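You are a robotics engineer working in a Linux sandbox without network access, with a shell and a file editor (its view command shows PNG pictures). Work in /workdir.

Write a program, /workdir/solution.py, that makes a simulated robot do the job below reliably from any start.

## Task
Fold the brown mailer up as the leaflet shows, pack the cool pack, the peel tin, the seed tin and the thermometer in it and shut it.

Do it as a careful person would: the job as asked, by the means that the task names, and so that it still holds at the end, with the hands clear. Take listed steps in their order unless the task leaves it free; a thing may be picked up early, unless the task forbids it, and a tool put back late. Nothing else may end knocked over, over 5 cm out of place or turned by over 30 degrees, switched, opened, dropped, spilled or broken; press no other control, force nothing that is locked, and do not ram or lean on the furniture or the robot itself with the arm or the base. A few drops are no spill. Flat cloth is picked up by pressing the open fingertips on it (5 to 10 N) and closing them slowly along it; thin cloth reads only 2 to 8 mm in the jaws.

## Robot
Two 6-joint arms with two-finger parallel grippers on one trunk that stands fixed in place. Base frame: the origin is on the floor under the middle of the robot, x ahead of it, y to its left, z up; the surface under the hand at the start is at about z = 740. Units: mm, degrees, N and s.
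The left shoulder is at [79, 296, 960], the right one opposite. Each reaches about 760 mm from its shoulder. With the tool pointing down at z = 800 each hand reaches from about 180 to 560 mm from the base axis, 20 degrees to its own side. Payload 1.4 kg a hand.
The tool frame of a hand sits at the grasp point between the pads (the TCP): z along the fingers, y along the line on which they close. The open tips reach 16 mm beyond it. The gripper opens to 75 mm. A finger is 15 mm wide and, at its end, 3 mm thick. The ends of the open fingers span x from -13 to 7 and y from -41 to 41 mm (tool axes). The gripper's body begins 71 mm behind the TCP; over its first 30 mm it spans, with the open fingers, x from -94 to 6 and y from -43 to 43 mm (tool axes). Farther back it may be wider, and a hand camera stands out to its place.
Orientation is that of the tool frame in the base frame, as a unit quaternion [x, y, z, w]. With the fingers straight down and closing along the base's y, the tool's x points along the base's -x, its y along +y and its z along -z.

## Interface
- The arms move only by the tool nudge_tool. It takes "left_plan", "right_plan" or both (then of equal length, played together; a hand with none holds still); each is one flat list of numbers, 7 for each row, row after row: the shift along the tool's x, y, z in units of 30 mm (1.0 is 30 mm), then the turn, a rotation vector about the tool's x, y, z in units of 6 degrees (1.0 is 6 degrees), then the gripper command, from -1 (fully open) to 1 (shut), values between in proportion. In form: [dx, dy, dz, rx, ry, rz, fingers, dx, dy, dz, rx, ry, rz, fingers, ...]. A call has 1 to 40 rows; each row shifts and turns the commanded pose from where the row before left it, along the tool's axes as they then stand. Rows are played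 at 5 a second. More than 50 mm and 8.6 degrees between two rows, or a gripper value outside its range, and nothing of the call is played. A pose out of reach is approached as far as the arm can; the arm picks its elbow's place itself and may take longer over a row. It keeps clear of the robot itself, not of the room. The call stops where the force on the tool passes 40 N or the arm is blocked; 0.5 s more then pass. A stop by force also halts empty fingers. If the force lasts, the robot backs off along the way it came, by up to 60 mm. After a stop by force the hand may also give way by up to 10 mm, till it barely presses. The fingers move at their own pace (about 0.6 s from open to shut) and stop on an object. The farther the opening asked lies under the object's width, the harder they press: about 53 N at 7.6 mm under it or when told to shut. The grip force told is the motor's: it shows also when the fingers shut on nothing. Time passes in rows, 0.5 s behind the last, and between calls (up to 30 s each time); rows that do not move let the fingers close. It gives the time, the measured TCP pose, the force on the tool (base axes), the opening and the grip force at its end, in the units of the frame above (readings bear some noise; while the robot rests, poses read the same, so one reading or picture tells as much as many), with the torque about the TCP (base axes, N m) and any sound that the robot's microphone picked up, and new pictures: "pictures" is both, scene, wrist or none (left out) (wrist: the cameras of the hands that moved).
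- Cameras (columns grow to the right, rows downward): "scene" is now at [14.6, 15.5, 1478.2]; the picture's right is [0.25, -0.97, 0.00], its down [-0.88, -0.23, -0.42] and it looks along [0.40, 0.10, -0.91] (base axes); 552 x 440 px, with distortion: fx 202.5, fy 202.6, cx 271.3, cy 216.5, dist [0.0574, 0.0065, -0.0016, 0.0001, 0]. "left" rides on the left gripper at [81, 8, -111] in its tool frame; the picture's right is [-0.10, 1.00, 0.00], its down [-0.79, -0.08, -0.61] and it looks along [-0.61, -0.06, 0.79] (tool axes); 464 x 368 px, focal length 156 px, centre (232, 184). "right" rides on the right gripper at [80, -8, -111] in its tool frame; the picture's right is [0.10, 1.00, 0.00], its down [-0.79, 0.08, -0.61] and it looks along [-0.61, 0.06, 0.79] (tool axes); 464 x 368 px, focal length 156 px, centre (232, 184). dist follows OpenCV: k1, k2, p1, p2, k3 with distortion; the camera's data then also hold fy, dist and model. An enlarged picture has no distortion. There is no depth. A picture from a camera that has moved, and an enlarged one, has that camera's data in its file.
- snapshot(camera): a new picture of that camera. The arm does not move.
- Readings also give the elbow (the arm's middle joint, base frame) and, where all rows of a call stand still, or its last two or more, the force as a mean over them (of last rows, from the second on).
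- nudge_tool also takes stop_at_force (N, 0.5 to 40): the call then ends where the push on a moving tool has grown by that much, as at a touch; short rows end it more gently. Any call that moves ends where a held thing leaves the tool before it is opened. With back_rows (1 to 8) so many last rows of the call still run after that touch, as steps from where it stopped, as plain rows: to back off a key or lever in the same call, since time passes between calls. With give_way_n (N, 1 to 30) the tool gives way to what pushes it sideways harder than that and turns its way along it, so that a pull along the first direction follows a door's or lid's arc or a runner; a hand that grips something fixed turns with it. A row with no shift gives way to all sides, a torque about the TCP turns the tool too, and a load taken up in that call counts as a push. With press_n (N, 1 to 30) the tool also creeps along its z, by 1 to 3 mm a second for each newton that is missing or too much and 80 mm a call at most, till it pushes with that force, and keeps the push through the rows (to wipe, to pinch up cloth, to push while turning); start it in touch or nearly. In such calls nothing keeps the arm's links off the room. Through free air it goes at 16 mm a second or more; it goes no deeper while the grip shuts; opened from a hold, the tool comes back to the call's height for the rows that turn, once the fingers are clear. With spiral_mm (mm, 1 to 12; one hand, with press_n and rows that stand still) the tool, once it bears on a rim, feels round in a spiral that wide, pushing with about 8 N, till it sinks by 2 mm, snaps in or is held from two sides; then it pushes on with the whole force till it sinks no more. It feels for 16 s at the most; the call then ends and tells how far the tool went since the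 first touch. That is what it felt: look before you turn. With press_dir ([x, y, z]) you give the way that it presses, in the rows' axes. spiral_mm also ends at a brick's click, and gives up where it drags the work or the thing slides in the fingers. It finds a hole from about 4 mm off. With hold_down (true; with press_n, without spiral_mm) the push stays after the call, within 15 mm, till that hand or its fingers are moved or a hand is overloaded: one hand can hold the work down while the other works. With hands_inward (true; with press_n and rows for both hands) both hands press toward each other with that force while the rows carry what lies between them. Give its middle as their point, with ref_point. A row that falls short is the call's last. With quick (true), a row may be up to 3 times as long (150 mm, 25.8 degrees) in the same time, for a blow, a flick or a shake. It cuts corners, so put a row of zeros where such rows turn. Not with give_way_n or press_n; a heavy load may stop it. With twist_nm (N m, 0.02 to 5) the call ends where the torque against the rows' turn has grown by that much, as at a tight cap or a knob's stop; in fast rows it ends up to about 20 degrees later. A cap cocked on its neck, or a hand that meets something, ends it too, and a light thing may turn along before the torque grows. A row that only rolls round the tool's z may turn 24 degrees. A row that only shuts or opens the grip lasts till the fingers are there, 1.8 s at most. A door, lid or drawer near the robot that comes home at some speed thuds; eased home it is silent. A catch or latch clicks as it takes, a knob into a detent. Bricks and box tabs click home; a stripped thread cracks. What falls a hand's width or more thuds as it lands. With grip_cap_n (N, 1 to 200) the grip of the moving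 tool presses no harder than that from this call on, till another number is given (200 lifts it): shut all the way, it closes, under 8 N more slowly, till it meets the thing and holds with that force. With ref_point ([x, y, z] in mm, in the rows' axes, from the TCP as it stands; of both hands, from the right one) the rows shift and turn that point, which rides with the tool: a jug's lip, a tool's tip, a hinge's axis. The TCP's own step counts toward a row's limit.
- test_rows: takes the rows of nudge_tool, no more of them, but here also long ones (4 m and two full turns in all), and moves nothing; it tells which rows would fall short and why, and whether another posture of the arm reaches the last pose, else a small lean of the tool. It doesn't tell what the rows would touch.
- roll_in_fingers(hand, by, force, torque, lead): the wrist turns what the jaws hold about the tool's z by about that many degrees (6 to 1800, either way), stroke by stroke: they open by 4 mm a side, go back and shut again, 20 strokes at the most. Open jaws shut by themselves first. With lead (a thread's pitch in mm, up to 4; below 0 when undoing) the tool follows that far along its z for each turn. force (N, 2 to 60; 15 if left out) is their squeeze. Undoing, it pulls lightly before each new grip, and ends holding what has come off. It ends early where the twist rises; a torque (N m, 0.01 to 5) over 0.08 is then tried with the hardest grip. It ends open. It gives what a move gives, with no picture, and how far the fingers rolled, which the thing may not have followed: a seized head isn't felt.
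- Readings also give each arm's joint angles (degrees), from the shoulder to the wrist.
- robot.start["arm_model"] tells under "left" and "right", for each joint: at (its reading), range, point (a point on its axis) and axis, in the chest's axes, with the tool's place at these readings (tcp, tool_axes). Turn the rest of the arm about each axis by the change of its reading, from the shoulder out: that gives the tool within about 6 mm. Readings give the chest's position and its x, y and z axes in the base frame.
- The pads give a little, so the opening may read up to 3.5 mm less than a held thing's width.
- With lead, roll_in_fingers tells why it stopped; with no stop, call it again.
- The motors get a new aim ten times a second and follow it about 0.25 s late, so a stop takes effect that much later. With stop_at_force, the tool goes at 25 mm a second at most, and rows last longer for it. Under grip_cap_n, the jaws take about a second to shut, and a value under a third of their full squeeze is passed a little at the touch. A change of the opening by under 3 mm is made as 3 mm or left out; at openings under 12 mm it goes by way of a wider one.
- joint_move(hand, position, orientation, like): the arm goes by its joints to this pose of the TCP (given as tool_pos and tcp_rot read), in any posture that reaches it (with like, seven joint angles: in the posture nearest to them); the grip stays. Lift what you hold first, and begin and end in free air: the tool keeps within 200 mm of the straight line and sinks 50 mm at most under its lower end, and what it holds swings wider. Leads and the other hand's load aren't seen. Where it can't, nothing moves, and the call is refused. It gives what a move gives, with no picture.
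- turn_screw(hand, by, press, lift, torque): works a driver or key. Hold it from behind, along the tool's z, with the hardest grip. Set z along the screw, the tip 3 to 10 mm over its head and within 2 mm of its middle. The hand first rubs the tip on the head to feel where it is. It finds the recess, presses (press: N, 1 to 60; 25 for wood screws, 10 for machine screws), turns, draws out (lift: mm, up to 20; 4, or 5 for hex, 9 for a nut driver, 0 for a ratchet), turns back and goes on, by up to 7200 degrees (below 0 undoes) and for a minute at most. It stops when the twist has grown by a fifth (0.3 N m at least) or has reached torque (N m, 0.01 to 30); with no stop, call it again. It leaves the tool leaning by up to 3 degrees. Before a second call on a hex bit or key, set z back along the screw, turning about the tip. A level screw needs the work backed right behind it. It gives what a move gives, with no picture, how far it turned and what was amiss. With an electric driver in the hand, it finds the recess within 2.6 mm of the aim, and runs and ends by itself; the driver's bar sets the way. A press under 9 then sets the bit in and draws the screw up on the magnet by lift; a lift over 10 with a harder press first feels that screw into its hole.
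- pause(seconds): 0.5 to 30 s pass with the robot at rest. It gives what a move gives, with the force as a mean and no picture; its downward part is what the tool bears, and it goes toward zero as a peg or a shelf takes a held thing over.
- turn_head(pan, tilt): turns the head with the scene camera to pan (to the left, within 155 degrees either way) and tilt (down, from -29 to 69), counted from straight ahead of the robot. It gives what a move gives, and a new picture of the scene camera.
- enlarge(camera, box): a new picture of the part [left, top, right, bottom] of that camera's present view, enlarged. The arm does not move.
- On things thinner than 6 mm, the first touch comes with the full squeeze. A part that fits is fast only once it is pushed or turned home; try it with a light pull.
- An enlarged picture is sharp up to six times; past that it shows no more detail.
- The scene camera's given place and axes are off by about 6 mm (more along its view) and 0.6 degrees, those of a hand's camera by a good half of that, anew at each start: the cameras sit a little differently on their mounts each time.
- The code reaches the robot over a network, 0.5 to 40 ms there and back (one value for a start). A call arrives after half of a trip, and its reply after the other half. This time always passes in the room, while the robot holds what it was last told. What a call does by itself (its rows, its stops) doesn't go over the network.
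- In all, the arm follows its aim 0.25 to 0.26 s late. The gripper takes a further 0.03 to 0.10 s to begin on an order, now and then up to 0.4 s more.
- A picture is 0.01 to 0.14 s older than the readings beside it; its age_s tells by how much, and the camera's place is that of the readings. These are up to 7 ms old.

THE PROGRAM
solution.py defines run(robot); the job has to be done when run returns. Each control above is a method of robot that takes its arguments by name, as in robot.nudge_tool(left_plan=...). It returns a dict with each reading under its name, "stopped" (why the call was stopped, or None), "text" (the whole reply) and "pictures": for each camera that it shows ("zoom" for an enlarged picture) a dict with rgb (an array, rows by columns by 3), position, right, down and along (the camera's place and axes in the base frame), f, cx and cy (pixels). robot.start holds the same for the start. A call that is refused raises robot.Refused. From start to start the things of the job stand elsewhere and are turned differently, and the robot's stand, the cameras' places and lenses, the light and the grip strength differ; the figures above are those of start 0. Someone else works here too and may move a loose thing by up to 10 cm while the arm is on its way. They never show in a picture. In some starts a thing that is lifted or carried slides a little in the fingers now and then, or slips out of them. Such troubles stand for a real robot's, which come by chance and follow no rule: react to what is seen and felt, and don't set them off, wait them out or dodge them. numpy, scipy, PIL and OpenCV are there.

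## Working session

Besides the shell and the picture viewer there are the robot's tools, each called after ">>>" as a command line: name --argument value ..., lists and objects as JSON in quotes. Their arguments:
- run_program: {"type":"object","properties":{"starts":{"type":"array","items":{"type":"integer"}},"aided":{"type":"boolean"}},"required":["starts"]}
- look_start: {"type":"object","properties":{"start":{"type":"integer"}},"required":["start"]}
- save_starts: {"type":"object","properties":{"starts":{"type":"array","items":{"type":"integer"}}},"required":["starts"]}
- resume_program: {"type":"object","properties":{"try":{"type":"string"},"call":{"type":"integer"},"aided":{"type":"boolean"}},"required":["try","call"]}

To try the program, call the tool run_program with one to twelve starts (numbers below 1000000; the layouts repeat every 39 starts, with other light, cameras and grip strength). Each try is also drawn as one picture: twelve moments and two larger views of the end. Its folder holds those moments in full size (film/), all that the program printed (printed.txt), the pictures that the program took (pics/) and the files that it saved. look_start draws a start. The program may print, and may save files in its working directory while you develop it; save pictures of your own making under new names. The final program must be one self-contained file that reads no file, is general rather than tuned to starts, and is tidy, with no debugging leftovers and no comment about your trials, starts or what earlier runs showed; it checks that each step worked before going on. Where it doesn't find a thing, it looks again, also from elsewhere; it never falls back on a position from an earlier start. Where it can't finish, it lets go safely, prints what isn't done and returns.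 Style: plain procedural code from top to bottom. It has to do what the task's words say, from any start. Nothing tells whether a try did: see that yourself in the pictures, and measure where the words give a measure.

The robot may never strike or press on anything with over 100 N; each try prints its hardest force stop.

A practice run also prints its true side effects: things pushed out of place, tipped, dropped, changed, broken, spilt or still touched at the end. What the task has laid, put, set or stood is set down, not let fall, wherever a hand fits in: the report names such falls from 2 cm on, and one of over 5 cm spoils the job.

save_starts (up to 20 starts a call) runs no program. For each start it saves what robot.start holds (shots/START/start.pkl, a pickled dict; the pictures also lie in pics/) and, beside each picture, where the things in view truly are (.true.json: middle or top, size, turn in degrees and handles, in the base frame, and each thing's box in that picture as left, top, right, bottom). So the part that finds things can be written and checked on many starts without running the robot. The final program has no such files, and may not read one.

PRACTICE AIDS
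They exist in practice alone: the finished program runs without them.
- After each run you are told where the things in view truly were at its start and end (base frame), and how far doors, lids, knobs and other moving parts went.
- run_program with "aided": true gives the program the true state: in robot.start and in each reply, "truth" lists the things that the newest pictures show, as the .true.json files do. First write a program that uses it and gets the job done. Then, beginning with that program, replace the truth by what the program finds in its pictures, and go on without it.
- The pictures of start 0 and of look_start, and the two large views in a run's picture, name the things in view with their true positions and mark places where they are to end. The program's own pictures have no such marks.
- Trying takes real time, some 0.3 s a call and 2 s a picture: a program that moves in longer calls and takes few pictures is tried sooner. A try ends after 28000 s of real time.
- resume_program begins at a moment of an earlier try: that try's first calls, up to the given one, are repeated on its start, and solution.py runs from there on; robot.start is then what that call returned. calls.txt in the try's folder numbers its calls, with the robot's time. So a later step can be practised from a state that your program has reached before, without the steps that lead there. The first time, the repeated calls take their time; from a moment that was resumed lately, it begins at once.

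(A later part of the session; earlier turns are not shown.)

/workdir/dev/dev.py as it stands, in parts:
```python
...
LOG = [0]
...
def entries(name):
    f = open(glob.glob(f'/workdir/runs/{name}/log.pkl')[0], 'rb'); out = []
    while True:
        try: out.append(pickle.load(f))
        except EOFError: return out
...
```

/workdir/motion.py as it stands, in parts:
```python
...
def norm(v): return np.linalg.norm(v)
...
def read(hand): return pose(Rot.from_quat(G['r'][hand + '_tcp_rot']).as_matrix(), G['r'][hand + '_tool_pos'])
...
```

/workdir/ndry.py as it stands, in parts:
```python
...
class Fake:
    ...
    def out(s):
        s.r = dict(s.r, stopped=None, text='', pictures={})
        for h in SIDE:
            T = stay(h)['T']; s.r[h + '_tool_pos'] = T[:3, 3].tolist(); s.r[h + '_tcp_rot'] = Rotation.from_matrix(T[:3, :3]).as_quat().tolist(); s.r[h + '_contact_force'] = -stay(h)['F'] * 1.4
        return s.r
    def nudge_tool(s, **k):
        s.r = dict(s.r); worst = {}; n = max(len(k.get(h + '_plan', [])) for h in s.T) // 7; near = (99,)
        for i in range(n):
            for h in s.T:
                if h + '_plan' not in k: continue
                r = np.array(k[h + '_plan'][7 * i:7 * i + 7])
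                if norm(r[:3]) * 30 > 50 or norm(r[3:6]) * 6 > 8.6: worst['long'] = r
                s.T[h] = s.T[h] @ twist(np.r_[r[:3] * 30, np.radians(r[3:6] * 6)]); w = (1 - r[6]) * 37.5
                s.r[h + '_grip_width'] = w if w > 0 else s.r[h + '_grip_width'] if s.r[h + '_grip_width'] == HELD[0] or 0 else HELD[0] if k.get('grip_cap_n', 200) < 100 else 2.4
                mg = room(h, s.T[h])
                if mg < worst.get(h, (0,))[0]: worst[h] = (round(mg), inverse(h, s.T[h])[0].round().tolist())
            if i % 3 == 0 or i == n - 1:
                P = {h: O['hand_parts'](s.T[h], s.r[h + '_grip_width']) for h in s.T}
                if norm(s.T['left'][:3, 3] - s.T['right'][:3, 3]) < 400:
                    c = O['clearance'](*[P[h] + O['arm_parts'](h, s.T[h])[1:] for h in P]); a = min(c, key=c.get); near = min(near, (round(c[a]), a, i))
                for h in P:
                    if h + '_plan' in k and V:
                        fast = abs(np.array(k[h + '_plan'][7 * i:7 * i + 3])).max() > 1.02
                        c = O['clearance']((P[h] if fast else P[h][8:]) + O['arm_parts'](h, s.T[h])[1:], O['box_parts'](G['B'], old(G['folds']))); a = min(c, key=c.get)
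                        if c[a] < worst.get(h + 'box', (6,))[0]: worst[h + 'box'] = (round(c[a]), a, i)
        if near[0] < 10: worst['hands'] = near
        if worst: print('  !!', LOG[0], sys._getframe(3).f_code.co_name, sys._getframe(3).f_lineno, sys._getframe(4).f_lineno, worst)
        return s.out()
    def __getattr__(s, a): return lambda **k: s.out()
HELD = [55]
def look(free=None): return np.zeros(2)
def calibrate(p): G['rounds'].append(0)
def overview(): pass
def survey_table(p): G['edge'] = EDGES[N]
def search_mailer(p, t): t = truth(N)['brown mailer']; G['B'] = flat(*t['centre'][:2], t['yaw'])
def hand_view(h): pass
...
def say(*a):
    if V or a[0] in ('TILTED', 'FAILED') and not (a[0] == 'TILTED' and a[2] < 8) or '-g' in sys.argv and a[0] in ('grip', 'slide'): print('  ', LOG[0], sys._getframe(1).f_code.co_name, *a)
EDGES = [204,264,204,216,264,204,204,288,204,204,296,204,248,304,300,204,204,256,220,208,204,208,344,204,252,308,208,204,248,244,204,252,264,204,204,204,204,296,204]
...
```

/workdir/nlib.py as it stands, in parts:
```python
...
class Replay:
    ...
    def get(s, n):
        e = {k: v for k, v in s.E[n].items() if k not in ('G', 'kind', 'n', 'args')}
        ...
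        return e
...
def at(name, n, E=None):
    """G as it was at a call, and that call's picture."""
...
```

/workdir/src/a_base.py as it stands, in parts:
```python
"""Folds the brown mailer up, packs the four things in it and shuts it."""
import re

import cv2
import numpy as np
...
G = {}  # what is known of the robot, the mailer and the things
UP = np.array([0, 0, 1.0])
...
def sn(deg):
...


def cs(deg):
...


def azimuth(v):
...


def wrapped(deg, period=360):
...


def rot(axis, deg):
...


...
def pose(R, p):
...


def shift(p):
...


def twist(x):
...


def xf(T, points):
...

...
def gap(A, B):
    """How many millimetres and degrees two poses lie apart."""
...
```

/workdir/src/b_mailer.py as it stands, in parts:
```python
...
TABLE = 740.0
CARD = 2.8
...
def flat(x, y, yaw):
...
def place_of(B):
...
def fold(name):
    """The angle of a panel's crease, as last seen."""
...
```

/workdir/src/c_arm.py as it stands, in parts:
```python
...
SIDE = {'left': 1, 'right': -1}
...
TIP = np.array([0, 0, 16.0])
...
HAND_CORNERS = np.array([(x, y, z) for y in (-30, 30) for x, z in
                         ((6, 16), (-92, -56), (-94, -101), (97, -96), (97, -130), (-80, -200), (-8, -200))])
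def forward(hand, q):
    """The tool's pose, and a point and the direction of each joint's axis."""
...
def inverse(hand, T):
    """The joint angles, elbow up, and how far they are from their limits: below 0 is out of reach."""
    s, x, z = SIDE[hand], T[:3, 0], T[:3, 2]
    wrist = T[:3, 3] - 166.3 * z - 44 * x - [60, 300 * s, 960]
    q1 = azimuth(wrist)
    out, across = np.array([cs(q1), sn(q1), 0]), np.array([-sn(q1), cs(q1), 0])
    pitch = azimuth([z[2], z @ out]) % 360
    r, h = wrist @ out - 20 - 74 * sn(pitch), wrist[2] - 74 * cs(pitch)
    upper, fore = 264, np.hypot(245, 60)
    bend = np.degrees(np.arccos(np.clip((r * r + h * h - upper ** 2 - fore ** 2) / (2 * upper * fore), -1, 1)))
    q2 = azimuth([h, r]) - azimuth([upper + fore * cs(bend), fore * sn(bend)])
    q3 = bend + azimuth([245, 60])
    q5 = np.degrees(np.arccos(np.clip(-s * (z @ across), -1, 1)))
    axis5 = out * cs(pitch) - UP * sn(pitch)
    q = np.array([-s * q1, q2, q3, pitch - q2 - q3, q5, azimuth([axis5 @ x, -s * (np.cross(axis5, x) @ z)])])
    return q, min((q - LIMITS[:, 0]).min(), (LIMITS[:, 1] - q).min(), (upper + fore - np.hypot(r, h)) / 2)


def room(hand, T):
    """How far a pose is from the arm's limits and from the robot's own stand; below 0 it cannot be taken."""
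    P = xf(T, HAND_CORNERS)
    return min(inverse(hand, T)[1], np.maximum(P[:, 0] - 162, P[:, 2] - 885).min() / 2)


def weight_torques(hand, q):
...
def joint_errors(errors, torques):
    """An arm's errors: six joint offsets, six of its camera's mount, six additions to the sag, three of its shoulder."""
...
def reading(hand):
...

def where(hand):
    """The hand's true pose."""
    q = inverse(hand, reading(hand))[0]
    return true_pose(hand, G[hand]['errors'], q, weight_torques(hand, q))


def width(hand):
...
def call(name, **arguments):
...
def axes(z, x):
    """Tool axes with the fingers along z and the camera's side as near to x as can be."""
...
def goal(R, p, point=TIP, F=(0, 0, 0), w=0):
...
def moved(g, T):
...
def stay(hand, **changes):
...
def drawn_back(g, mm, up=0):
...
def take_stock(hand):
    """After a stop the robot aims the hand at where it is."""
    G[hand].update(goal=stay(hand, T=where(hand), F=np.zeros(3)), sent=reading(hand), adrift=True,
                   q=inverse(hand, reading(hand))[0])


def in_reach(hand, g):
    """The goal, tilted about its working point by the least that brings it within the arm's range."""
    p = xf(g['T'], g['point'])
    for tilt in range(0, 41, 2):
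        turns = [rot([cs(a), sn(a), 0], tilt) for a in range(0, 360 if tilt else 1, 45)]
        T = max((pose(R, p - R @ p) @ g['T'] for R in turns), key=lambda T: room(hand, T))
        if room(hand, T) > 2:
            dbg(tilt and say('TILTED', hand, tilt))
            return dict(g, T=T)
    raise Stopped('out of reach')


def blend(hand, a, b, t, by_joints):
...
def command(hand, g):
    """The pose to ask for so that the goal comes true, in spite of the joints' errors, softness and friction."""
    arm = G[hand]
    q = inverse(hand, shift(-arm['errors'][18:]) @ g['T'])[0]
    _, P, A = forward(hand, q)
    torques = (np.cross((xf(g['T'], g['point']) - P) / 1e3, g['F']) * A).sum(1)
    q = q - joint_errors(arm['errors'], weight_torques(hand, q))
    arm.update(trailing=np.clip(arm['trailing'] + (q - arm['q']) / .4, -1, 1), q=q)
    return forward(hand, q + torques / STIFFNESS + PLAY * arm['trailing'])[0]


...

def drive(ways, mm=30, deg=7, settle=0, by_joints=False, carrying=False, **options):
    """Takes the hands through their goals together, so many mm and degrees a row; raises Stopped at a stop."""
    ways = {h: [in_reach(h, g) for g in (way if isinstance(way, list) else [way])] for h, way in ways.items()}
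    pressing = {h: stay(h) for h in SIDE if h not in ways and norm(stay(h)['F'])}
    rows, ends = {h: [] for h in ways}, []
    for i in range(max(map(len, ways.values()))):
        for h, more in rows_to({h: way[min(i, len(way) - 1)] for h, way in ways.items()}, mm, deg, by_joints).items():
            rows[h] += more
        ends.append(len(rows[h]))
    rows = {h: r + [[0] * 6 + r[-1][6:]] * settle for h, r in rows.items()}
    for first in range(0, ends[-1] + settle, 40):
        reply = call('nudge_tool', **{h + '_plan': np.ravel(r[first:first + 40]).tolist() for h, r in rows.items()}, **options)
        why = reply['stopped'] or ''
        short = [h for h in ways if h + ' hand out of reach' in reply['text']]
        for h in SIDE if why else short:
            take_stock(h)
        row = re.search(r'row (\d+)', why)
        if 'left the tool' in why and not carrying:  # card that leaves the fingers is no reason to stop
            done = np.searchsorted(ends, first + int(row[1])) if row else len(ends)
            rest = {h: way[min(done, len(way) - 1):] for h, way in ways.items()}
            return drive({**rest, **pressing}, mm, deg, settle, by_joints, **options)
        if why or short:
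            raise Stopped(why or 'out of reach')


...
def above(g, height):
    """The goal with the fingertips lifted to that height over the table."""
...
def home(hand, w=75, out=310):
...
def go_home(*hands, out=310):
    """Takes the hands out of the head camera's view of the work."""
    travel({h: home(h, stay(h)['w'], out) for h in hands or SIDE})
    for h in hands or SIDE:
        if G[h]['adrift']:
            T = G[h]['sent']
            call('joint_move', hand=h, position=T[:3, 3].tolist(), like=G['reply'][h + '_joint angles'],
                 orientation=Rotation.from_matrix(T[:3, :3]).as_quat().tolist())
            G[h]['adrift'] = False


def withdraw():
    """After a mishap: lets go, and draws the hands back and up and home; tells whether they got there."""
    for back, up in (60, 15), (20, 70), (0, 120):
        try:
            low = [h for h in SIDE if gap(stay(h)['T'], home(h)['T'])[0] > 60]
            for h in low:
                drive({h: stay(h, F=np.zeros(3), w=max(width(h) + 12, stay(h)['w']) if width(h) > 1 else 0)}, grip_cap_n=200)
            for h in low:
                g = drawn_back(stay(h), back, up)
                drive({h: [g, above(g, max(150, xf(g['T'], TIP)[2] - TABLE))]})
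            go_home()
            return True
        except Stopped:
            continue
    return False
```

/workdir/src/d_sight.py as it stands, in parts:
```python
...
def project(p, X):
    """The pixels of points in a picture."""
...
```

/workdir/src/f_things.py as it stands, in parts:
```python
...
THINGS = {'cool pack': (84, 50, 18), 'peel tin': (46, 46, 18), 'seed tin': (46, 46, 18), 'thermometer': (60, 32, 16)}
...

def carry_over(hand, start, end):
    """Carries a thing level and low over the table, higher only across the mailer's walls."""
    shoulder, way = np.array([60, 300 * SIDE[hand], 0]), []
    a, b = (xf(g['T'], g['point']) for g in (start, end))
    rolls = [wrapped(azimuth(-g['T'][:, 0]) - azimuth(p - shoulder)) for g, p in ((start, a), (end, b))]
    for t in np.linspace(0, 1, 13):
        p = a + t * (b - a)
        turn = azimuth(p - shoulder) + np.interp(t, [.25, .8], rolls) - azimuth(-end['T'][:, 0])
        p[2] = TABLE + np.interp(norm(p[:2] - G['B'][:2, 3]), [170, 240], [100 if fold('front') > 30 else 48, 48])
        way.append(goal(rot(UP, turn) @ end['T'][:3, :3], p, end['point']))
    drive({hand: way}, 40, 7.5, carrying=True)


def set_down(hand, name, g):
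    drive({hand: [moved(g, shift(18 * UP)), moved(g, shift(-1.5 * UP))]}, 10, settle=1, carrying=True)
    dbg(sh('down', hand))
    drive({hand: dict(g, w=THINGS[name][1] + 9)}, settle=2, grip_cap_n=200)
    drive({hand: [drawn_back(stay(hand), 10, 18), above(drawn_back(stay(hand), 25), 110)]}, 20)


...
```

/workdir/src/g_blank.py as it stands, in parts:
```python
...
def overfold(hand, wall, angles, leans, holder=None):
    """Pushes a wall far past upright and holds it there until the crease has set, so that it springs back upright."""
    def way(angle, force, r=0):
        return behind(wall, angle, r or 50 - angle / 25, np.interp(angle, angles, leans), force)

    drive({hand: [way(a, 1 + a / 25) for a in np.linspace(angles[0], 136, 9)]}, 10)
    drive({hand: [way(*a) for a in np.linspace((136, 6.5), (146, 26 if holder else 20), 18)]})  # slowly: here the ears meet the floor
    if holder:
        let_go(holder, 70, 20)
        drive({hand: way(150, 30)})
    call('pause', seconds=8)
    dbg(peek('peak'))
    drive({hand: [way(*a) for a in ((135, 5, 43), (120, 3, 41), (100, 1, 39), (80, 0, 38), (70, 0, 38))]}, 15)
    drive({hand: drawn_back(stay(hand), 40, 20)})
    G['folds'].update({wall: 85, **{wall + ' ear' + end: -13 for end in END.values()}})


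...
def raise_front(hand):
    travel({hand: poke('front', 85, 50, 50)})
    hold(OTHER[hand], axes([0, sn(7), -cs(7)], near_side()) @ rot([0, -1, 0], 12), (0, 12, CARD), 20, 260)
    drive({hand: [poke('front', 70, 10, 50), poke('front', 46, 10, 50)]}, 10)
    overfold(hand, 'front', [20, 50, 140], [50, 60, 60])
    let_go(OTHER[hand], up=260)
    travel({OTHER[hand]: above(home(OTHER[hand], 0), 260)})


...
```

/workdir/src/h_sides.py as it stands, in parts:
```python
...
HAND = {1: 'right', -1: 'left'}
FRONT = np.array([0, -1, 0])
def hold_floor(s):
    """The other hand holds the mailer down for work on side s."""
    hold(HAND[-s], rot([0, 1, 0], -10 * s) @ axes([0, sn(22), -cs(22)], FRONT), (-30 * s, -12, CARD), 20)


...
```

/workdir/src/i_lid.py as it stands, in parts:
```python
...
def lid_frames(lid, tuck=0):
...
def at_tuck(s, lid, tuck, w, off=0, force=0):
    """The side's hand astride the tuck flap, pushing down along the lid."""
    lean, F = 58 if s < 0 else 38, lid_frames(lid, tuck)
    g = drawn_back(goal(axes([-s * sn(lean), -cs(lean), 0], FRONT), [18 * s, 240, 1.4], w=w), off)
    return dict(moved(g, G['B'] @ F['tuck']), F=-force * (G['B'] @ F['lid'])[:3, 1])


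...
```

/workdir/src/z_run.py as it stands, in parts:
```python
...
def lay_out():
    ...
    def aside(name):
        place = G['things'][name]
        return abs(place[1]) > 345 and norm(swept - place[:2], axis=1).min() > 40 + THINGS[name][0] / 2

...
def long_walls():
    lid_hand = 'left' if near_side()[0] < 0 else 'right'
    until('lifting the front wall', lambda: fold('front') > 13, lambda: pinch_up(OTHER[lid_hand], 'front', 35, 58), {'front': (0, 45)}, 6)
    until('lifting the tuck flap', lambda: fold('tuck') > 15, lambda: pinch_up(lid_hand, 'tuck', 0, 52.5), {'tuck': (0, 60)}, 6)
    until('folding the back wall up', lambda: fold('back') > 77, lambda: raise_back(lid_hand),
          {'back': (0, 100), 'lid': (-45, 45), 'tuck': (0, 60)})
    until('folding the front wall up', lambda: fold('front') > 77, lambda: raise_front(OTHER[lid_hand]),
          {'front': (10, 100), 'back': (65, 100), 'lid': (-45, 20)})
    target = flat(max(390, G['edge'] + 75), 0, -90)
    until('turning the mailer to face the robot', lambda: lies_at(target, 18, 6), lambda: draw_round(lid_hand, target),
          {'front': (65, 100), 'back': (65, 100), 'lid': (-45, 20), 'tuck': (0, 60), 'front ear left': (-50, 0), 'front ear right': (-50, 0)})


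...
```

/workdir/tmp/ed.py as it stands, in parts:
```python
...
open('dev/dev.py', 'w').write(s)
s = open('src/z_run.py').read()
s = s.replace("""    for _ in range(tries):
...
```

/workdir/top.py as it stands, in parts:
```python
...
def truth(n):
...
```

```bash
cd /workdir && cat > tmp/v.py <<'EOF'
exec(open('/workdir/nlib.py').read())
E=entries('109_start52')
for n in (372,381):
    p=at('109_start52',n,E); print({k:v for k,v in p.items() if k not in('rgb','pose')})
    for t in TRUTH: print('  ',t, project(p,np.array(t.get('centre',[0,0,0]),float)))
EOF
python3 tmp/v.py | cut -c1-400
```

```text
{'position': array([557.8, 370.3, 866.4]), 'right': array([0.1, 1. , 0.1]), 'down': array([ 0.2, -0.1,  1. ]), 'along': array([ 1. , -0.1, -0.3]), 'f': 156.5, 'cx': 232.0, 'cy': 184.0, 'age_s': 0.049}
   {'name': 'brown mailer', 'centre': [385.0, -4.0, 741.0], 'size': [186.0, 113.0, 3.0], 'yaw': -89.0, 'tilt': 0, 'foot_top_z': [740.0, 743.0]} [-61250.2 -20284.7]
   {'name': 'cool pack', 'centre': [390.0, 28.0, 752.0], 'size': [84.0, 50.0, 18.0], 'yaw': 178.0, 'tilt': 0, 'foot_top_z': [743.0, 761.0]} [-56092.6 -18854.1]
   {'name': 'brown mailer inside', 'top': [389.0, -4.0, 743.0], 'size': [142.0, 86.0], 'yaw': -89.0} [ -73053.8 -145784.6]
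   {'name': 'peel tin', 'centre': [692.0, 362.0, 749.0], 'size': [46.0, 46.0, 18.0], 'yaw': -152.0, 'tilt': 0, 'foot_top_z': [740.0, 758.0]} [227.   94.3]
   {'name': 'seed tin', 'centre': [466.0, -368.0, 749.0], 'size': [46.0, 46.0, 18.0], 'yaw': 3.0, 'tilt': 0, 'foot_top_z': [740.0, 758.0]} [-116855.6  -11818.2]
   {'name': 'thermometer', 'centre': [373.0, -430.0, 748.0], 'size': [60.0, 32.0, 16.0], 'yaw': -179.0, 'tilt': 0, 'foot_top_z': [740.0, 756.0]} [-127641.4  -14157.9]
   {'name': 'stapler arm', 'centre': [895.0, 489.0, 781.0], 'handles': [[889.0, 530.0, 796.0]], 'moves': 'turns', 'axis': [-0.99, -0.14, 0.0], 'pivot': [903.0, 432.0, 764.0], 'now': -0.0, 'shut_open': [0.0, 9.0]} [295.5 170.8]
   {'name': 'stapler', 'centre': [895.0, 490.0, 756.0], 'size': [150.0, 38.0, 32.0], 'yaw': -82.0, 'tilt': 0, 'foot_top_z': [740.0, 772.0]} [294.2 160. ]
   {'name': 'brown mailer right wall top', 'centre': [387.0, -94.0, 799.0], 'moves': 'turns', 'axis': [-1.0, -0.02, 0.0], 'pivot': [387.0, -97.0, 799.0], 'now': 92.2, 'shut_open': [90.0, 0.0]} [-74628.6 -10216.9]
   {'name': 'brown mailer right front ear', 'centre': [355.0, -94.0, 769.0], 'handles': [[375.0, -94.0, 766.0]], 'moves': 'turns', 'axis': [-0.01, 0.0, 1.0], 'pivot': [330.0, -95.0, 771.0], 'now': 89.5, 'shut_open': [90.0, 0.0]} [-75329.8 -15821.6]
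   {'name': 'brown mailer right outer wall', 'centre': [387.0, -97.0, 771.0], 'moves': 'turns', 'axis': [-1.0, -0.02, 0.0], 'pivot': [387.0, -97.0, 741.0], 'now': 89.5, 'shut_open': [90.0, 0.0]} [-75389.5 -14452.8]
   {'name': 'brown mailer right inner wall', 'centre': [387.0, -90.0, 771.0], 'handles': [[387.0, -90.0, 750.0]], 'moves': 'turns', 'axis': [-1.0, -0.02, 0.0], 'pivot': [387.0, -91.0, 799.0], 'now': 87.1, 'shut_open': [90.0, 0.0]} [-74299.7 -14542.3]
   {'name': 'brown mailer right lid wing', 'centre': [470.0, -105.0, 850.0], 'handles': [[476.0, -125.0, 860.0]], 'moves': 'turns', 'axis': [-0.44, -0.01, -0.9], 'pivot': [468.0, -84.0, 847.0], 'now': -0.5, 'shut_open': [90.0, 0.0]} [-74803.4    367.8]
   {'name': 'brown mailer right back ear', 'centre': [419.0, -93.0, 770.0], 'handles': [[400.0, -94.0, 766.0]], 'moves': 'turns', 'axis': [-0.01, 0.0, -1.0], 'pivot': [444.0, -92.0, 771.0], 'now': 89.5, 'shut_open': [90.0, 0.0]} [-74390.8 -13631.5]
   {'name': 'leaflet', 'centre': [859.0, 76.0, 873.0], 'size': [420.0, 193.0, 265.0], 'yaw': -79.0, 'tilt': 0, 'foot_top_z': [740.0, 1005.0]} [ 97.4 227.8]
   {'name': 'brown mailer front wall', 'centre': [328.0, -5.0, 770.0], 'moves': 'turns', 'axis': [-0.02, 1.0, 0.0], 'pivot': [329.0, -5.0, 741.0], 'now': 89.3, 'shut_open': [90.0, 0.0]} [-61789.9 -17670.9]
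{'position': array([565.5, 367.5, 852.4]), 'right': array([0.1, 1. , 0. ]), 'down': array([ 0.3, -0.1,  1. ]), 'along': array([ 1. , -0.1, -0.3]), 'f': 156.5, 'cx': 232.0, 'cy': 184.0, 'age_s': 0.044}
   {'name': 'brown mailer', 'centre': [385.0, -4.0, 741.0], 'size': [186.0, 113.0, 3.0], 'yaw': -89.0, 'tilt': 0, 'foot_top_z': [740.0, 743.0]} [-60665.3 -18991.7]
   {'name': 'cool pack', 'centre': [390.0, 28.0, 752.0], 'size': [84.0, 50.0, 18.0], 'yaw': 178.0, 'tilt': 0, 'foot_top_z': [743.0, 761.0]} [-55517.5 -17524.7]
   {'name': 'brown mailer inside', 'top': [389.0, -4.0, 743.0], 'size': [142.0, 86.0], 'yaw': -89.0} [ -71689.7 -144972.1]
   {'name': 'peel tin', 'centre': [707.0, 364.0, 749.0], 'size': [46.0, 46.0, 18.0], 'yaw': 177.0, 'tilt': 0, 'foot_top_z': [740.0, 758.0]} [234.2 113.4]
   {'name': 'seed tin', 'centre': [466.0, -368.0, 749.0], 'size': [46.0, 46.0, 18.0], 'yaw': 3.0, 'tilt': 0, 'foot_top_z': [740.0, 758.0]} [-116287.2  -10722.9]
   {'name': 'thermometer', 'centre': [373.0, -430.0, 748.0], 'size': [60.0, 32.0, 16.0], 'yaw': -179.0, 'tilt': 0, 'foot_top_z': [740.0, 756.0]} [-127091.7  -13298.5]
   {'name': 'stapler arm', 'centre': [895.0, 489.0, 781.0], 'handles': [[889.0, 530.0, 796.0]], 'moves': 'turns', 'axis': [-0.99, -0.14, 0.0], 'pivot': [903.0, 432.0, 764.0], 'now': -0.0, 'shut_open': [0.0, 9.0]} [299.6 178.7]
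   {'name': 'stapler', 'centre': [895.0, 490.0, 756.0], 'size': [150.0, 38.0, 32.0], 'yaw': -82.0, 'tilt': 0, 'foot_top_z': [740.0, 772.0]} [298.3 167.4]
   {'name': 'brown mailer right wall top', 'centre': [387.0, -94.0, 799.0], 'moves': 'turns', 'axis': [-1.0, -0.02, 0.0], 'pivot': [387.0, -97.0, 799.0], 'now': 92.2, 'shut_open': [90.0, 0.0]} [-74114.8  -9025.8]
   {'name': 'brown mailer right front ear', 'centre': [355.0, -94.0, 769.0], 'handles': [[375.0, -94.0, 766.0]], 'moves': 'turns', 'axis': [-0.01, 0.0, 1.0], 'pivot': [330.0, -95.0, 771.0], 'now': 89.5, 'shut_open': [90.0, 0.0]} [-74787.4 -14681.3]
   {'name': 'brown mailer right outer wall', 'centre': [387.0, -97.0, 771.0], 'moves': 'turns', 'axis': [-1.0, -0.02, 0.0], 'pivot': [387.0, -97.0, 741.0], 'now': 89.5, 'shut_open': [90.0, 0.0]} [-74843.9 -13255.3]
   {'name': 'brown mailer right inner wall', 'centre': [387.0, -90.0, 771.0], 'handles': [[387.0, -90.0, 750.0]], 'moves': 'turns', 'axis': [-1.0, -0.02, 0.0], 'pivot': [387.0, -91.0, 799.0], 'now': 87.1, 'shut_open': [90.0, 0.0]} [-73753.7 -13338. ]
   {'name': 'brown mailer right lid wing', 'centre': [470.0, -105.0, 850.0], 'handles': [[476.0, -125.0, 860.0]], 'moves': 'turns', 'axis': [-0.44, -0.01, -0.9], 'pivot': [468.0, -84.0, 847.0], 'now': -0.5, 'shut_open': [90.0, 0.0]} [-74334.1   1689.1]
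   {'name': 'brown mailer right back ear', 'centre': [419.0, -93.0, 770.0], 'handles': [[400.0, -94.0, 766.0]], 'moves': 'turns', 'axis': [-0.01, 0.0, -1.0], 'pivot': [444.0, -92.0, 771.0], 'now': 89.5, 'shut_open': [90.0, 0.0]} [-73838.3 -12368.9]
   {'name': 'leaflet', 'centre': [859.0, 76.0, 873.0], 'size': [420.0, 193.0, 265.0], 'yaw': -79.0, 'tilt': 0, 'foot_top_z': [740.0, 1005.0]} [ 93.9 236.9]
   {'name': 'brown mailer front wall', 'centre': [328.0, -5.0, 770.0], 'moves': 'turns', 'axis': [-0.02, 1.0, 0.0], 'pivot': [329.0, -5.0, 741.0], 'now': 89.3, 'shut_open': [90.0, 0.0]} [-61248.  -16496.9]
```

```bash
cd /workdir && cat > tmp/v.py <<'EOF'
exec(open('/workdir/nlib.py').read())
E=entries('109_start52')
at('109_start52',272,E); T=G['right']['sent']; print(place_of(G['B']), G['right']['errors'])
e=[e for e in E if e['n']==273 and e['kind']!='mark'][0]
for r in np.reshape(e['args']['right_plan'],(-1,7)):
    T=T@twist(np.r_[r[:3]*30,np.radians(r[3:6]*6)]); P=xf(T,HAND_CORNERS); i=P[:,0].argmin()
    print(T[:3,3],'room %.1f'%room('right',T),inverse('right',T),P[i],HAND_CORNERS[i])
print(reading('right')[:3,3]-G['right']['sent'][:3,3], gap(reading('right'),G['right']['sent']))
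at('109_start52',273,E); T=reading('right'); P=xf(T,HAND_CORNERS); print(P[P[:,0].argsort()[:4]])
exec(open('/workdir/ndry.py').read().split("EDGES =")[0].split('\n')[0])
D=[]
for n in range(39):
    t=truth(n)
    for k in THINGS:
        if k in t:
            c=np.array(t[k]['centre'][:2]); D.append((round(norm(c-[60,300*np.sign(c[1])])),n,k,c))
print(sorted(D,key=lambda d:-d[0])[:12]); print(sorted(D,key=lambda d:d[0])[:6])
EOF
python3 tmp/v.py | cut -c1-900
```

```text
[388.7   2.4 -88.8] [ 0.2 -0.6  0.3 -1.3  2.3 -2.1 -0.2  2.1 -0.5 -0.1  0.1  0.1  0.   0.  -0.  -0.3 -0.7  0.1  2.2  1.6  0.7]
[ 298.  -153.5  800.2] room 3.6 (array([ -0.8,  27.2, 152.3, -26.9,  32.9,  25.6]), np.float64(22.690589661317944)) [ 169.1 -252.7  827.8] [  97  -30 -130]
[ 297.5 -146.1  794.7] room 3.4 (array([  1. ,  29.2, 152.9, -31.7,  33.8,  28.3]), np.float64(22.138379154523108)) [ 168.7 -245.4  822.5] [  97  -30 -130]
[ 297.  -138.7  789.2] room 3.2 (array([  2.8,  31.2, 153.2, -36.3,  34.8,  31. ]), np.float64(21.751660728077496)) [ 168.4 -238.1  817.2] [  97  -30 -130]
[ 296.5 -131.2  783.7] room 3.0 (array([  4.6,  33.4, 153.5, -40.6,  35.8,  33.5]), np.float64(21.52919317215617)) [ 168.  -230.7  811.9] [  97  -30 -130]
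[ 296.1 -122.1  783.5] room 2.9 (array([  6.9,  33.9, 153.8, -43.8,  37.1,  36.4]), np.float64(21.206536872645216)) [ 167.8 -221.7  811.9] [  97  -30 -130]
[ 295.8 -112.9  783.2] room 2.8 (array([  9.1,  34.4, 154. , -46.6,  38.5,  39.2]), np.float64(21.031242112195855)) [ 167.5 -212.6  811.9] [  97  -30 -130]
[ 295.5 -103.8  783. ] room 2.6 (array([ 11.3,  35. , 154. , -49.1,  39.9,  41.7]), np.float64(20.99527695745587)) [ 167.3 -203.5  811.8] [  97  -30 -130]
[295.4 -94.6 782.8] room 2.6 (array([ 13.4,  35.5, 153.9, -51.3,  41.3,  44.1]), np.float64(21.1188431178295)) [ 167.2 -194.4  811.8] [  97  -30 -130]
[307.4 -95.2 782.6] room 8.9 (array([ 12.6,  35.7, 150.9, -47.7,  40.6,  42.7]), np.float64(24.143927868180157)) [ 179.8 -195.8  811.1] [  97  -30 -130]
[320.5 -95.1 783.9] room 15.4 (array([ 12. ,  36.1, 148. , -45.3,  40. ,  41.9]), np.float64(26.988915661058286)) [ 192.9 -196.2  810.5] [  97  -30 -130]
[320.5 -95.1 783.9] room 15.4 (array([ 12. ,  36.1, 148. , -45.3,  40. ,  41.9]), np.float64(26.988915661058286)) [ 192.9 -196.2  810.5] [  97  -30 -130]
[-7.4  1.6  0.5] [7.5 1.6]
[[ 165.  -224.1  813.9]
 [ 167.4 -195.   866.4]
 [ 173.5 -195.5  797.7]
 [ 176.  -166.4  850.1]]
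[(635, 13, 'peel tin', array([692., 362.])), (632, 7, 'peel tin', array([692., 280.])), (612, 14, 'thermometer', array([ 672., -282.])), (609, 12, 'seed tin', array([ 645., -131.])), (585, 10, 'cool pack', array([624., 457.])), (572, 7, 'thermometer', array([ 629., -244.])), (565, 24, 'seed tin', array([ 605., -152.])), (552, 11, 'peel tin', array([612., 290.])), (552, 14, 'cool pack', array([591., 151.])), (552, 21, 'peel tin', array([610., 251.])), (551, 6, 'thermometer', array([ 576., -106.])), (549, 31, 'cool pack', array([598., 411.]))]
[(166, 0, 'peel tin', array([208., 375.])), (173, 23, 'thermometer', array([ 231., -273.])), (185, 27, 'cool pack', array([240., 256.])), (190, 20, 'cool pack', array([250., 310.])), (191, 20, 'thermometer', array([ 245., -253.])), (196, 27, 'seed tin', array([ 256., -311.]))]
```

```bash
cd /workdir && python3 - <<'EOF'
import re
def sub(f,a,b,n=1):
    s=open(f).read(); assert s.count(a)>=1,(f,a); open(f,'w').write(s.replace(a,b) if n==0 else s.replace(a,b,n))
f='src/c_arm.py'
sub(f,"(upper + fore - np.hypot(r, h)) / 2)","(upper + fore - 12 - np.hypot(r, h)) / 2)")
sub(f,"P[:, 0] - 162","P[:, 0] - 167")
sub(f,'''sent=reading(hand), adrift=True,
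                   q=inverse(hand, reading(hand))[0])''','''sent=reading(hand), q=inverse(hand, reading(hand))[0])''')
sub(f,'''def where(hand):''','''def joints_for(hand, T):
    """The joint readings at which the hand truly has that pose."""
    errors = G[hand]['errors']
    q = inverse(hand, shift(-errors[18:]) @ T)[0]
    return q - joint_errors(errors, weight_torques(hand, q))


def where(hand):''')
sub(f,'''    p = xf(g['T'], g['point'])
    for tilt in range(0, 41, 2):
        turns = [rot([cs(a), sn(a), 0], tilt) for a in range(0, 360 if tilt else 1, 45)]
        T = max((pose(R, p - R @ p) @ g['T'] for R in turns), key=lambda T: room(hand, T))
        if room(hand, T) > 2:
''','''    p = xf(g['T'], g['point'])

    def spare(T):
        return min(room(hand, T) + 2, room(hand, forward(hand, joints_for(hand, T))[0]))

    for tilt in range(0, 41, 2):
        turns = [rot([cs(a), sn(a), 0], tilt) for a in range(0, 360 if tilt else 1, 45)]
        T = max((pose(R, p - R @ p) @ g['T'] for R in turns), key=spare)
        if spare(T) > 2:
''')
sub(f,'''    arm = G[hand]
    q = inverse(hand, shift(-arm['errors'][18:]) @ g['T'])[0]
    _, P, A = forward(hand, q)
    torques = (np.cross((xf(g['T'], g['point']) - P) / 1e3, g['F']) * A).sum(1)
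    q = q - joint_errors(arm['errors'], weight_torques(hand, q))
''','''    arm, q = G[hand], joints_for(hand, g['T'])
    T, P, A = forward(hand, q)
    torques = (np.cross((xf(T, g['point']) - P) / 1e3, g['F']) * A).sum(1)
''')
sub(f,'''by_joints=False, carrying=False, **options):
    """Takes the hands through their goals together, so many mm and degrees a row; raises Stopped at a stop."""''',
'''by_joints=False, carrying=False, jolts=0, **options):
    """Takes the hands through their goals together, so many mm and degrees a row.

    Raises Stopped at a stop; but it goes on where card merely leaves the fingers, and after so many jolts.
    """''')
sub(f,'''        if 'left the tool' in why and not carrying:  # card that leaves the fingers is no reason to stop
''','''        if not carrying if 'left the tool' in why else why and jolts > 0:
''')
sub(f,"return drive({**rest, **pressing}, mm, deg, settle, by_joints, **options)","return drive({**rest, **pressing}, mm, deg, settle, by_joints, jolts=jolts - 1, **options)")
sub(f,'''    for h in hands or SIDE:
        if G[h]['adrift']:
            T = G[h]['sent']
            call('joint_move', hand=h, position=T[:3, 3].tolist(), like=G['reply'][h + '_joint angles'],
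                 orientation=Rotation.from_matrix(T[:3, :3]).as_quat().tolist())
            G[h]['adrift'] = False
''','''    for h in hands or SIDE:  # rows add up from the robot's own aim, which stops and shortfalls change: set it anew
        T = G[h]['sent']
        call('joint_move', hand=h, position=T[:3, 3].tolist(), like=G['reply'][h + '_joint angles'],
             orientation=Rotation.from_matrix(T[:3, :3]).as_quat().tolist())
''')
s=open(f).read(); i=s.index('def withdraw')
open(f,'w').write(s[:i]+'''def withdraw():
    """After a mishap: lets go, and draws the hands back and up and home; tells whether they got there."""
    low = [h for h in SIDE if gap(stay(h)['T'], home(h)['T'])[0] > 60]
    for h in low:
        with suppress(Stopped):
            drive({h: stay(h, F=np.zeros(3), w=max(width(h) + 12, stay(h)['w']) if width(h) > 1 else 0)}, grip_cap_n=200)
    for back, up, apart in (60, 15, 0), (60, 15, 8), (20, 70, 20), (0, 120, 40):
        for h in list(low):
            with suppress(Stopped):
                g = moved(drawn_back(stay(h), back, up), shift([0, apart * SIDE[h], 0]))
                drive({h: [g, above(g, max(150, xf(g['T'], TIP)[2] - TABLE))]})
                low.remove(h)
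        with suppress(Stopped):
            if not low:
                go_home()
                return True
        low = low or list(SIDE)
    return False
''')
sub('src/a_base.py',"import re\n","import re\nfrom contextlib import suppress\n")
f='src/h_sides.py'
sub(f,"rot([0, 1, 0], -10 * s) @ axes([0, sn(22), -cs(22)], FRONT), (-30 * s, -12, CARD), 20)","rot([0, 1, 0], -14 * s) @ axes([0, sn(22), -cs(22)], FRONT), (-37 * s, -12, CARD), 20)")
f='src/g_blank.py'
sub(f,"18)]})  # slowly: here the ears meet the floor","18)]}, jolts=3)  # slowly: the ears meet the floor")
sub(f,"(0, 12, CARD), 20, 260)","(0, 13, CARD), 18, 260)")
f='src/z_run.py'
sub(f,"fold('front') > 77","fold('front') > 83")
sub(f,"fold('back') > 77","fold('back') > 79")
sub(f,'''        return abs(place[1]) > 345 and norm(swept''','''        near = norm([place[0] - 60, abs(place[1]) - 300]) < 560
        return near and abs(place[1]) > 345 and norm(swept''')
f='src/f_things.py'
s=open(f).read(); i=s.index('def carry_over'); j=s.index('def set_down')
open(f,'w').write(s[:i]+'''def carry_over(hand, start, end):
    """Carries a thing level and low over the table; to and from the folded mailer it goes high and clear of the lid."""
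    shoulder, middle, way = np.array([60, 300 * SIDE[hand], 0]), G['B'][:3, 3], []
    a, b = (xf(g['T'], g['point']) for g in (start, end))
    rolls = [wrapped(azimuth(-g['T'][:, 0]) - azimuth(p - shoulder)) for g, p in ((start, a), (end, b))]
    for t in np.linspace(0, 1, 13):
        p = a + t * (b - a)
        if fold('front') > 30 and 0 < t < 1:
            p[0] = min(p[0], middle[0] + 5 + 1.5 * max(abs(p[1] - middle[1]) - 190, 0))
        turn = azimuth(p - shoulder) + np.interp(t, [.25, .8], rolls) - azimuth(-end['T'][:, 0])
        p[2] = TABLE + np.interp(norm((p - middle)[:2]), [170, 240], [100 if fold('front') > 30 else 48, 48])
        way.append(goal(rot(UP, turn) @ end['T'][:3, :3], p, end['point']))
    drive({hand: way}, 40, 7.5, carrying=True)


'''+s[j:])
EOF
cat > tmp/v.py <<'EOF'
exec(open('/workdir/nlib.py').read())
at('109_start16',416)
for yaw in (-97,-90,-83):
  for x,y in ((390,0),(400,15),(400,-15)):
    G['B']=flat(x,y,yaw)
    print(yaw,x,y,[[round(min(room(HAND[s],at_tuck(s,-25,t,70,off)['T']) for off in (0,85))) for t in (10,20,25,30,35,40)] for s in (1,-1)], [round(room('right',at_tuck(1,*a,0)['T'])) for a in ((8, 40), (0, 62), (-10, 83), (-20, 100))])
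G['B']=flat(400,15,-83); print(inverse('right',at_tuck(1,-25,15,70,85)['T']),inverse('right',at_tuck(1,-25,15,70,0)['T']))
EOF
python3 tmp/v.py
```

```text
-97 390 0 [[-20, 1, 13, 24, 36, 45], [-25, -5, 6, 17, 28, 31]] [41, 34, 27, 13]
-97 400 15 [[-25, -4, 7, 18, 30, 41], [-30, -14, 1, 12, 23, 31]] [45, 38, 29, 16]
-97 400 -15 [[-24, -2, 9, 21, 33, 43], [-30, -9, 2, 13, 24, 32]] [41, 33, 26, 13]
-90 390 0 [[-34, -11, 1, 13, 25, 38], [-12, 14, 24, 32, 33, 34]] [41, 33, 26, 13]
-90 400 15 [[-39, -17, -5, 7, 19, 32], [-15, 9, 19, 30, 32, 33]] [45, 37, 28, 16]
-90 400 -15 [[-37, -14, -2, 10, 22, 35], [-11, 10, 20, 31, 34, 35]] [41, 33, 26, 13]
-83 390 0 [[-46, -23, -11, 1, 14, 27], [13, 32, 33, 35, 36, 38]] [42, 34, 27, 14]
-83 400 15 [[-52, -29, -17, -4, 9, 22], [7, 27, 32, 34, 35, 37]] [46, 38, 29, 16]
-83 400 -15 [[-49, -26, -14, -1, 12, 25], [9, 29, 34, 36, 38, 39]] [42, 34, 27, 14]
(array([ 20.1,  63.6,  13.8, 103.2,  50.7, -73.3]), np.float64(-40.838490039583064)) (array([ 25.8,  69.5,  13.8,  92.6,  50.9, -66. ]), np.float64(-25.898932016497497))
```

```bash
cd /workdir && python3 - <<'EOF'
def sub(f,a,b,n=1):
    s=open(f).read(); assert s.count(a)>=1,(f,a); open(f,'w').write(s.replace(a,b) if n==0 else s.replace(a,b,n))
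sub('src/c_arm.py',"        if not carrying if 'left the tool' in why else why and jolts > 0:\n","        if 'left the tool' in why and not carrying or why and jolts > 0:\n")
sub('src/i_lid.py',"lean, F = 58 if s < 0 else 38, lid_frames(lid, tuck)","lean, F = 58 if s < 0 else 38, lid_frames(lid, max(tuck, 13 - lid))  # the arm cannot reach round from behind")
EOF
sed -n 60,100p ndry.py; time python3 ndry.py 13 2>&1 | tail -40
```

```text
EDGES = [204,264,204,216,264,204,204,288,204,204,296,204,248,304,300,204,204,256,220,208,204,208,344,204,252,308,208,204,248,244,204,252,264,204,204,204,204,296,204]
ITEMS = pickle.load(open('/workdir/tmp/items.pkl', 'rb'))
_call = call
def call(name, **k):
    if name == 'turn_head': return dict(pictures=dict(scene=dict(rgb=np.zeros((440, 552, 3)))))
    return _call(name, **k)
def jump(): G['B'] = flat(max(390, G['edge'] + 75), 0, -90); G['folds'] = {'front': 88, 'back': 88, 'lid': -25, 'tuck': 18, **{k + e: a for e in END.values() for k, a in (('outer', 90), ('top', 80), ('inner', 99), ('front ear', 90), ('back ear', 90))}}
if '-1' in sys.argv: STEPS[1:] = [jump, packing]
for N in [int(a) for a in sys.argv[1:] if a[0] != '-']:
    G.clear(); LOG[0] = 0; print('start', N, end=' '); run(Fake(N)); print('calls', LOG[0])
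  !! 258 drive 224 64 {'hands': (-3, ('j5', 'j5'), 0)}
  !! 259 drive 224 64 {'hands': (-3, ('j5', 'j5'), 0)}
  !! 260 drive 224 64 {'hands': (-2, ('j5', 'j5'), 3)}
  !! 261 drive 224 64 {'hands': (0, ('j5', 'j5'), 0)}
  !! 263 drive 224 64 {'hands': (0, ('j5', 'j5'), 3)}
  !! 264 drive 224 64 {'hands': (5, ('j5', 'j5'), 0)}
  !! 340 drive 224 64 {'hands': (9, ('body', 'body'), 6)}
  !! 346 drive 224 64 {'right': (0, [3.0, -13.0, 151.0, 17.0, 78.0, -23.0])}
  !! 352 drive 224 64 {'right': (-1, [43.0, 48.0, 129.0, -89.0, 100.0, -83.0]), 'hands': (-1, ('body', 'body'), 9)}
  !! 353 drive 224 64 {'hands': (-22, ('body', 'fing3'), 8)}
  !! 354 drive 224 64 {'hands': (-19, ('body', 'body'), 0)}
  !! 355 drive 224 64 {'hands': (-5, ('body', 'fing3'), 0)}
  !! 356 drive 224 64 {'hands': (3, ('body', 'fing3'), 0)}
Traceback (most recent call last):
  File "/workdir/ndry.py", line 69, in <module>
    G.clear(); LOG[0] = 0; print('start', N, end=' '); run(Fake(N)); print('calls', LOG[0])
                                                       ~~~^^^^^^^^^
  File "/workdir/src/z_run.py", line 140, in run
    step()
    ~~~~^^
  File "/workdir/src/z_run.py", line 122, in closing
    until('shutting the lid', lambda: lid_from_side() > 85, shut_lid, {'lid': (-10, 91), 'tuck': (0, 100)}, 9)
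    ~~~~~^^^^^^^^^^^^^^^^^^^^^^^^^^^^^^^^^^^^^^^^^^^^^^^^^^^^^^^^^^^^^^^^^^^^^^^^^^^^^^^^^^^^^^^^^^^^^^^^^^^^^
  File "/workdir/src/z_run.py", line 10, in until
    if done():
       ~~~~^^
  File "/workdir/src/z_run.py", line 122, in <lambda>
    until('shutting the lid', lambda: lid_from_side() > 85, shut_lid, {'lid': (-10, 91), 'tuck': (0, 100)}, 9)
                                      ~~~~~~~~~~~~~^^
  File "/workdir/src/i_lid.py", line 79, in lid_from_side
    G['folds'] = fit_mailer(p, evidence(p), G['B'], G['folds'], {'lid': (-20, 92), 'tuck': (0, 110)})[1]
                               ~~~~~~~~^^^
  File "/workdir/src/d_sight.py", line 127, in evidence
    t = against_table(p)
  File "/workdir/src/d_sight.py", line 71, in against_table
    t = tints(p)
  File "/workdir/src/d_sight.py", line 53, in tints
    r, g, b = np.log(blur(p['rgb'], .7) + 4).transpose(2, 0, 1)
                          ~^^^^^^^
TypeError: 'NoneType' object is not subscriptable
real	1m11.600s
user	1m11.175s
sys	0m0.265s
```

```bash
cd /workdir && python3 - <<'EOF'
s=open('ndry.py').read()
s=s.replace("sys._getframe(3).f_code.co_name, sys._getframe(3).f_lineno, sys._getframe(4).f_lineno, worst","who(), worst")
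s=s.replace("HELD = [55]","""HELD = [55]
def who():
    f = sys._getframe(1)
    while f.f_code.co_name in ('nudge_tool', 'call', 'drive', 'travel', 'who'): f = f.f_back
    return f.f_code.co_name, f.f_lineno, f.f_back.f_lineno
def lid_from_side(): return fold('lid')""")
s=s.replace("print('  ', LOG[0], sys._getframe(1).f_code.co_name, *a)","print('  ', LOG[0], [f.name for f in __import__('traceback').extract_stack() if f.name not in ('say','in_reach','drive','travel','blend','rows_to') and f.name[0] != '<'][-1], *a)")
open('ndry.py','w').write(s)
EOF
python3 ndry.py 13 2>&1 | cut -c1-170 | tail -60
```

```text
  !! 132 ('hold', 120, 183) {'left': (-11, [46.0, 62.0, 14.0, 98.0, 96.0, 52.0])}
  !! 135 ('overfold', 148, 185) {'hands': (-3, ('j5', 'body'), 12)}
  !! 136 ('overfold', 149, 185) {'hands': (3, ('body', 'body'), 15)}
  !! 138 ('overfold', 155, 185) {'hands': (3, ('body', 'body'), 0)}
  !! 139 ('overfold', 156, 185) {'hands': (6, ('j5', 'body'), 0)}
   140 let_go TILTED left 18
  !! 140 ('let_go', 126, 186) {'left': (-16, [45.0, 59.0, 14.0, 100.0, 97.0, 52.0])}
  !! 141 ('raise_front', 187, 64) {'left': (-14, [40.0, 57.0, 14.0, 102.0, 94.0, 42.0])}
   145 draw_round TILTED left 18
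  !! 145 ('draw_round', 198, 67) {'right': (-4, [-30.0, -6.0, 149.0, 13.0, 85.0, 6.0]), 'left': (-17, [51.0, 61.0, 14.0, 88.0, 99.0, 59.0])}
  !! 146 ('draw_round', 199, 67) {'left': (-14, [52.0, 64.0, 14.0, 89.0, 97.0, 59.0])}
  !! 147 ('draw_round', 200, 67) {'left': (-6, [54.0, 82.0, 14.0, 85.0, 93.0, 59.0])}
  !! 148 ('draw_round', 201, 67) {'left': (0, [55.0, 74.0, 38.0, 69.0, 93.0, 60.0])}
  !! 149 ('draw_round', 204, 67) {'left': (-1, [55.0, 74.0, 37.0, 70.0, 93.0, 60.0])}
  !! 152 ('go_home', 265, 15) {'right': (-4, [-26.0, -8.0, 149.0, 14.0, 83.0, 2.0])}
  !! 179 ('fold_ear', 29, 78) {'left': (-10, [-1.0, 26.0, 144.0, 12.0, 37.0, 13.0])}
  !! 180 ('fold_ear', 30, 78) {'left': (-22, [7.0, 31.0, 151.0, -5.0, 35.0, 23.0])}
  !! 182 ('fold_ear', 34, 78) {'left': (0, [-2.0, 27.0, 139.0, 18.0, 36.0, 11.0])}
  !! 214 ('roll_side', 94, 97) {'hands': (7, ('j5', 'motor'), 0)}
  !! 215 ('roll_side', 96, 97) {'hands': (8, ('j5', 'motor'), 0)}
  !! 218 ('roll_side', 101, 97) {'hands': (7, ('j5', 'link'), 15)}
  !! 219 ('roll_side', 103, 97) {'hands': (8, ('j5', 'link'), 0)}
  !! 220 ('roll_side', 104, 97) {'hands': (-1, ('j5', 'body'), 1)}
  !! 221 ('press_home', 111, 98) {'hands': (-3, ('j5', 'body'), 0)}
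  !! 222 ('press_home', 112, 98) {'hands': (-4, ('j5', 'body'), 0)}
  !! 223 ('press_home', 115, 98) {'hands': (-4, ('j5', 'body'), 2)}
  !! 246 ('crease_side', 67, 96) {'left': (-4, [-21.0, 24.0, 142.0, 15.0, 41.0, 2.0])}
  !! 247 ('crease_side', 68, 96) {'left': (-10, [-18.0, 33.0, 147.0, -1.0, 42.0, 6.0])}
  !! 248 ('crease_side', 69, 96) {'left': (-7, [-11.0, 31.0, 150.0, -12.0, 39.0, 18.0])}
  !! 249 ('crease_side', 71, 96) {'left': (-7, [-6.0, 35.0, 152.0, -25.0, 39.0, 27.0])}
  !! 252 ('roll_side', 89, 97) {'left': (-1, [2.0, 15.0, 153.0, -14.0, 43.0, 38.0])}
  !! 253 ('roll_side', 90, 97) {'left': (-2, [4.0, 18.0, 153.0, -18.0, 45.0, 40.0])}
  !! 254 ('roll_side', 92, 97) {'hands': (-2, ('j5', 'j5'), 13)}
  !! 255 ('roll_side', 94, 97) {'hands': (-7, ('j5', 'j5'), 3)}
  !! 256 ('roll_side', 96, 97) {'hands': (-6, ('j5', 'j5'), 0)}
  !! 257 ('roll_side', 98, 97) {'hands': (-3, ('j5', 'j5'), 0)}
  !! 258 ('roll_side', 99, 97) {'hands': (-3, ('j5', 'j5'), 0)}
  !! 259 ('roll_side', 101, 97) {'hands': (-3, ('j5', 'j5'), 0)}
  !! 260 ('roll_side', 103, 97) {'hands': (-2, ('j5', 'j5'), 3)}
  !! 261 ('roll_side', 104, 97) {'hands': (0, ('j5', 'j5'), 0)}
  !! 263 ('press_home', 112, 98) {'hands': (0, ('j5', 'j5'), 3)}
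  !! 264 ('press_home', 115, 98) {'hands': (5, ('j5', 'j5'), 0)}
  !! 340 ('fold_wing', 56, 120) {'hands': (9, ('body', 'body'), 6)}
  !! 346 ('go_home', 265, 15) {'right': (0, [3.0, -13.0, 151.0, 17.0, 78.0, -23.0])}
  !! 352 ('fold_tuck', 69, 14) {'right': (-1, [43.0, 48.0, 129.0, -89.0, 100.0, -83.0]), 'hands': (-1, ('body', 'body'), 9)}
  !! 353 ('fold_tuck', 71, 14) {'hands': (-22, ('body', 'fing3'), 8)}
  !! 354 ('leave_lid', 38, 72) {'hands': (-19, ('body', 'body'), 0)}
  !! 355 ('leave_lid', 39, 72) {'hands': (-5, ('body', 'fing3'), 0)}
  !! 356 ('leave_lid', 40, 72) {'hands': (3, ('body', 'fing3'), 0)}
   366 until FAILED shutting the lid the tuck flap has not folded
   379 until FAILED shutting the lid the tuck flap has not folded
   392 until FAILED shutting the lid the tuck flap has not folded
   405 until FAILED shutting the lid the tuck flap has not folded
   418 until FAILED shutting the lid the tuck flap has not folded
   431 until FAILED shutting the lid the tuck flap has not folded
   444 until FAILED shutting the lid the tuck flap has not folded
   457 until FAILED shutting the lid the tuck flap has not folded
   470 until FAILED shutting the lid the tuck flap has not folded
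Gave up at shutting the lid. Not done: shutting the mailer
calls 480
```

```bash
cd /workdir && python3 - <<'EOF'
s=open('ndry.py').read()
s=s.replace("    def __getattr__(s, a): return lambda **k: s.out()","""    def joint_move(s, hand, position, orientation, like):
        s.T[hand] = pose(Rotation.from_quat(orientation).as_matrix(), position); return s.out()
    def __getattr__(s, a): return lambda **k: s.out()""")
s=s.replace("s.r = dict(s.r, stopped=None,","s.r = dict(s.r, right_finger_force=9, stopped=None,")
open('ndry.py','w').write(s)
EOF
python3 ndry.py 13 2>&1 | cut -c1-170 | tail -60
```

```text
start 13    131 hold TILTED left 18
  !! 135 ('overfold', 148, 185) {'hands': (9, ('body', 'fing0'), 12)}
   140 let_go TILTED left 18
   145 draw_round TILTED left 18
  !! 352 ('fold_tuck', 69, 14) {'hands': (9, ('fing3', 'fing3'), 15)}
The mailer is folded, packed and shut.
calls 379
```

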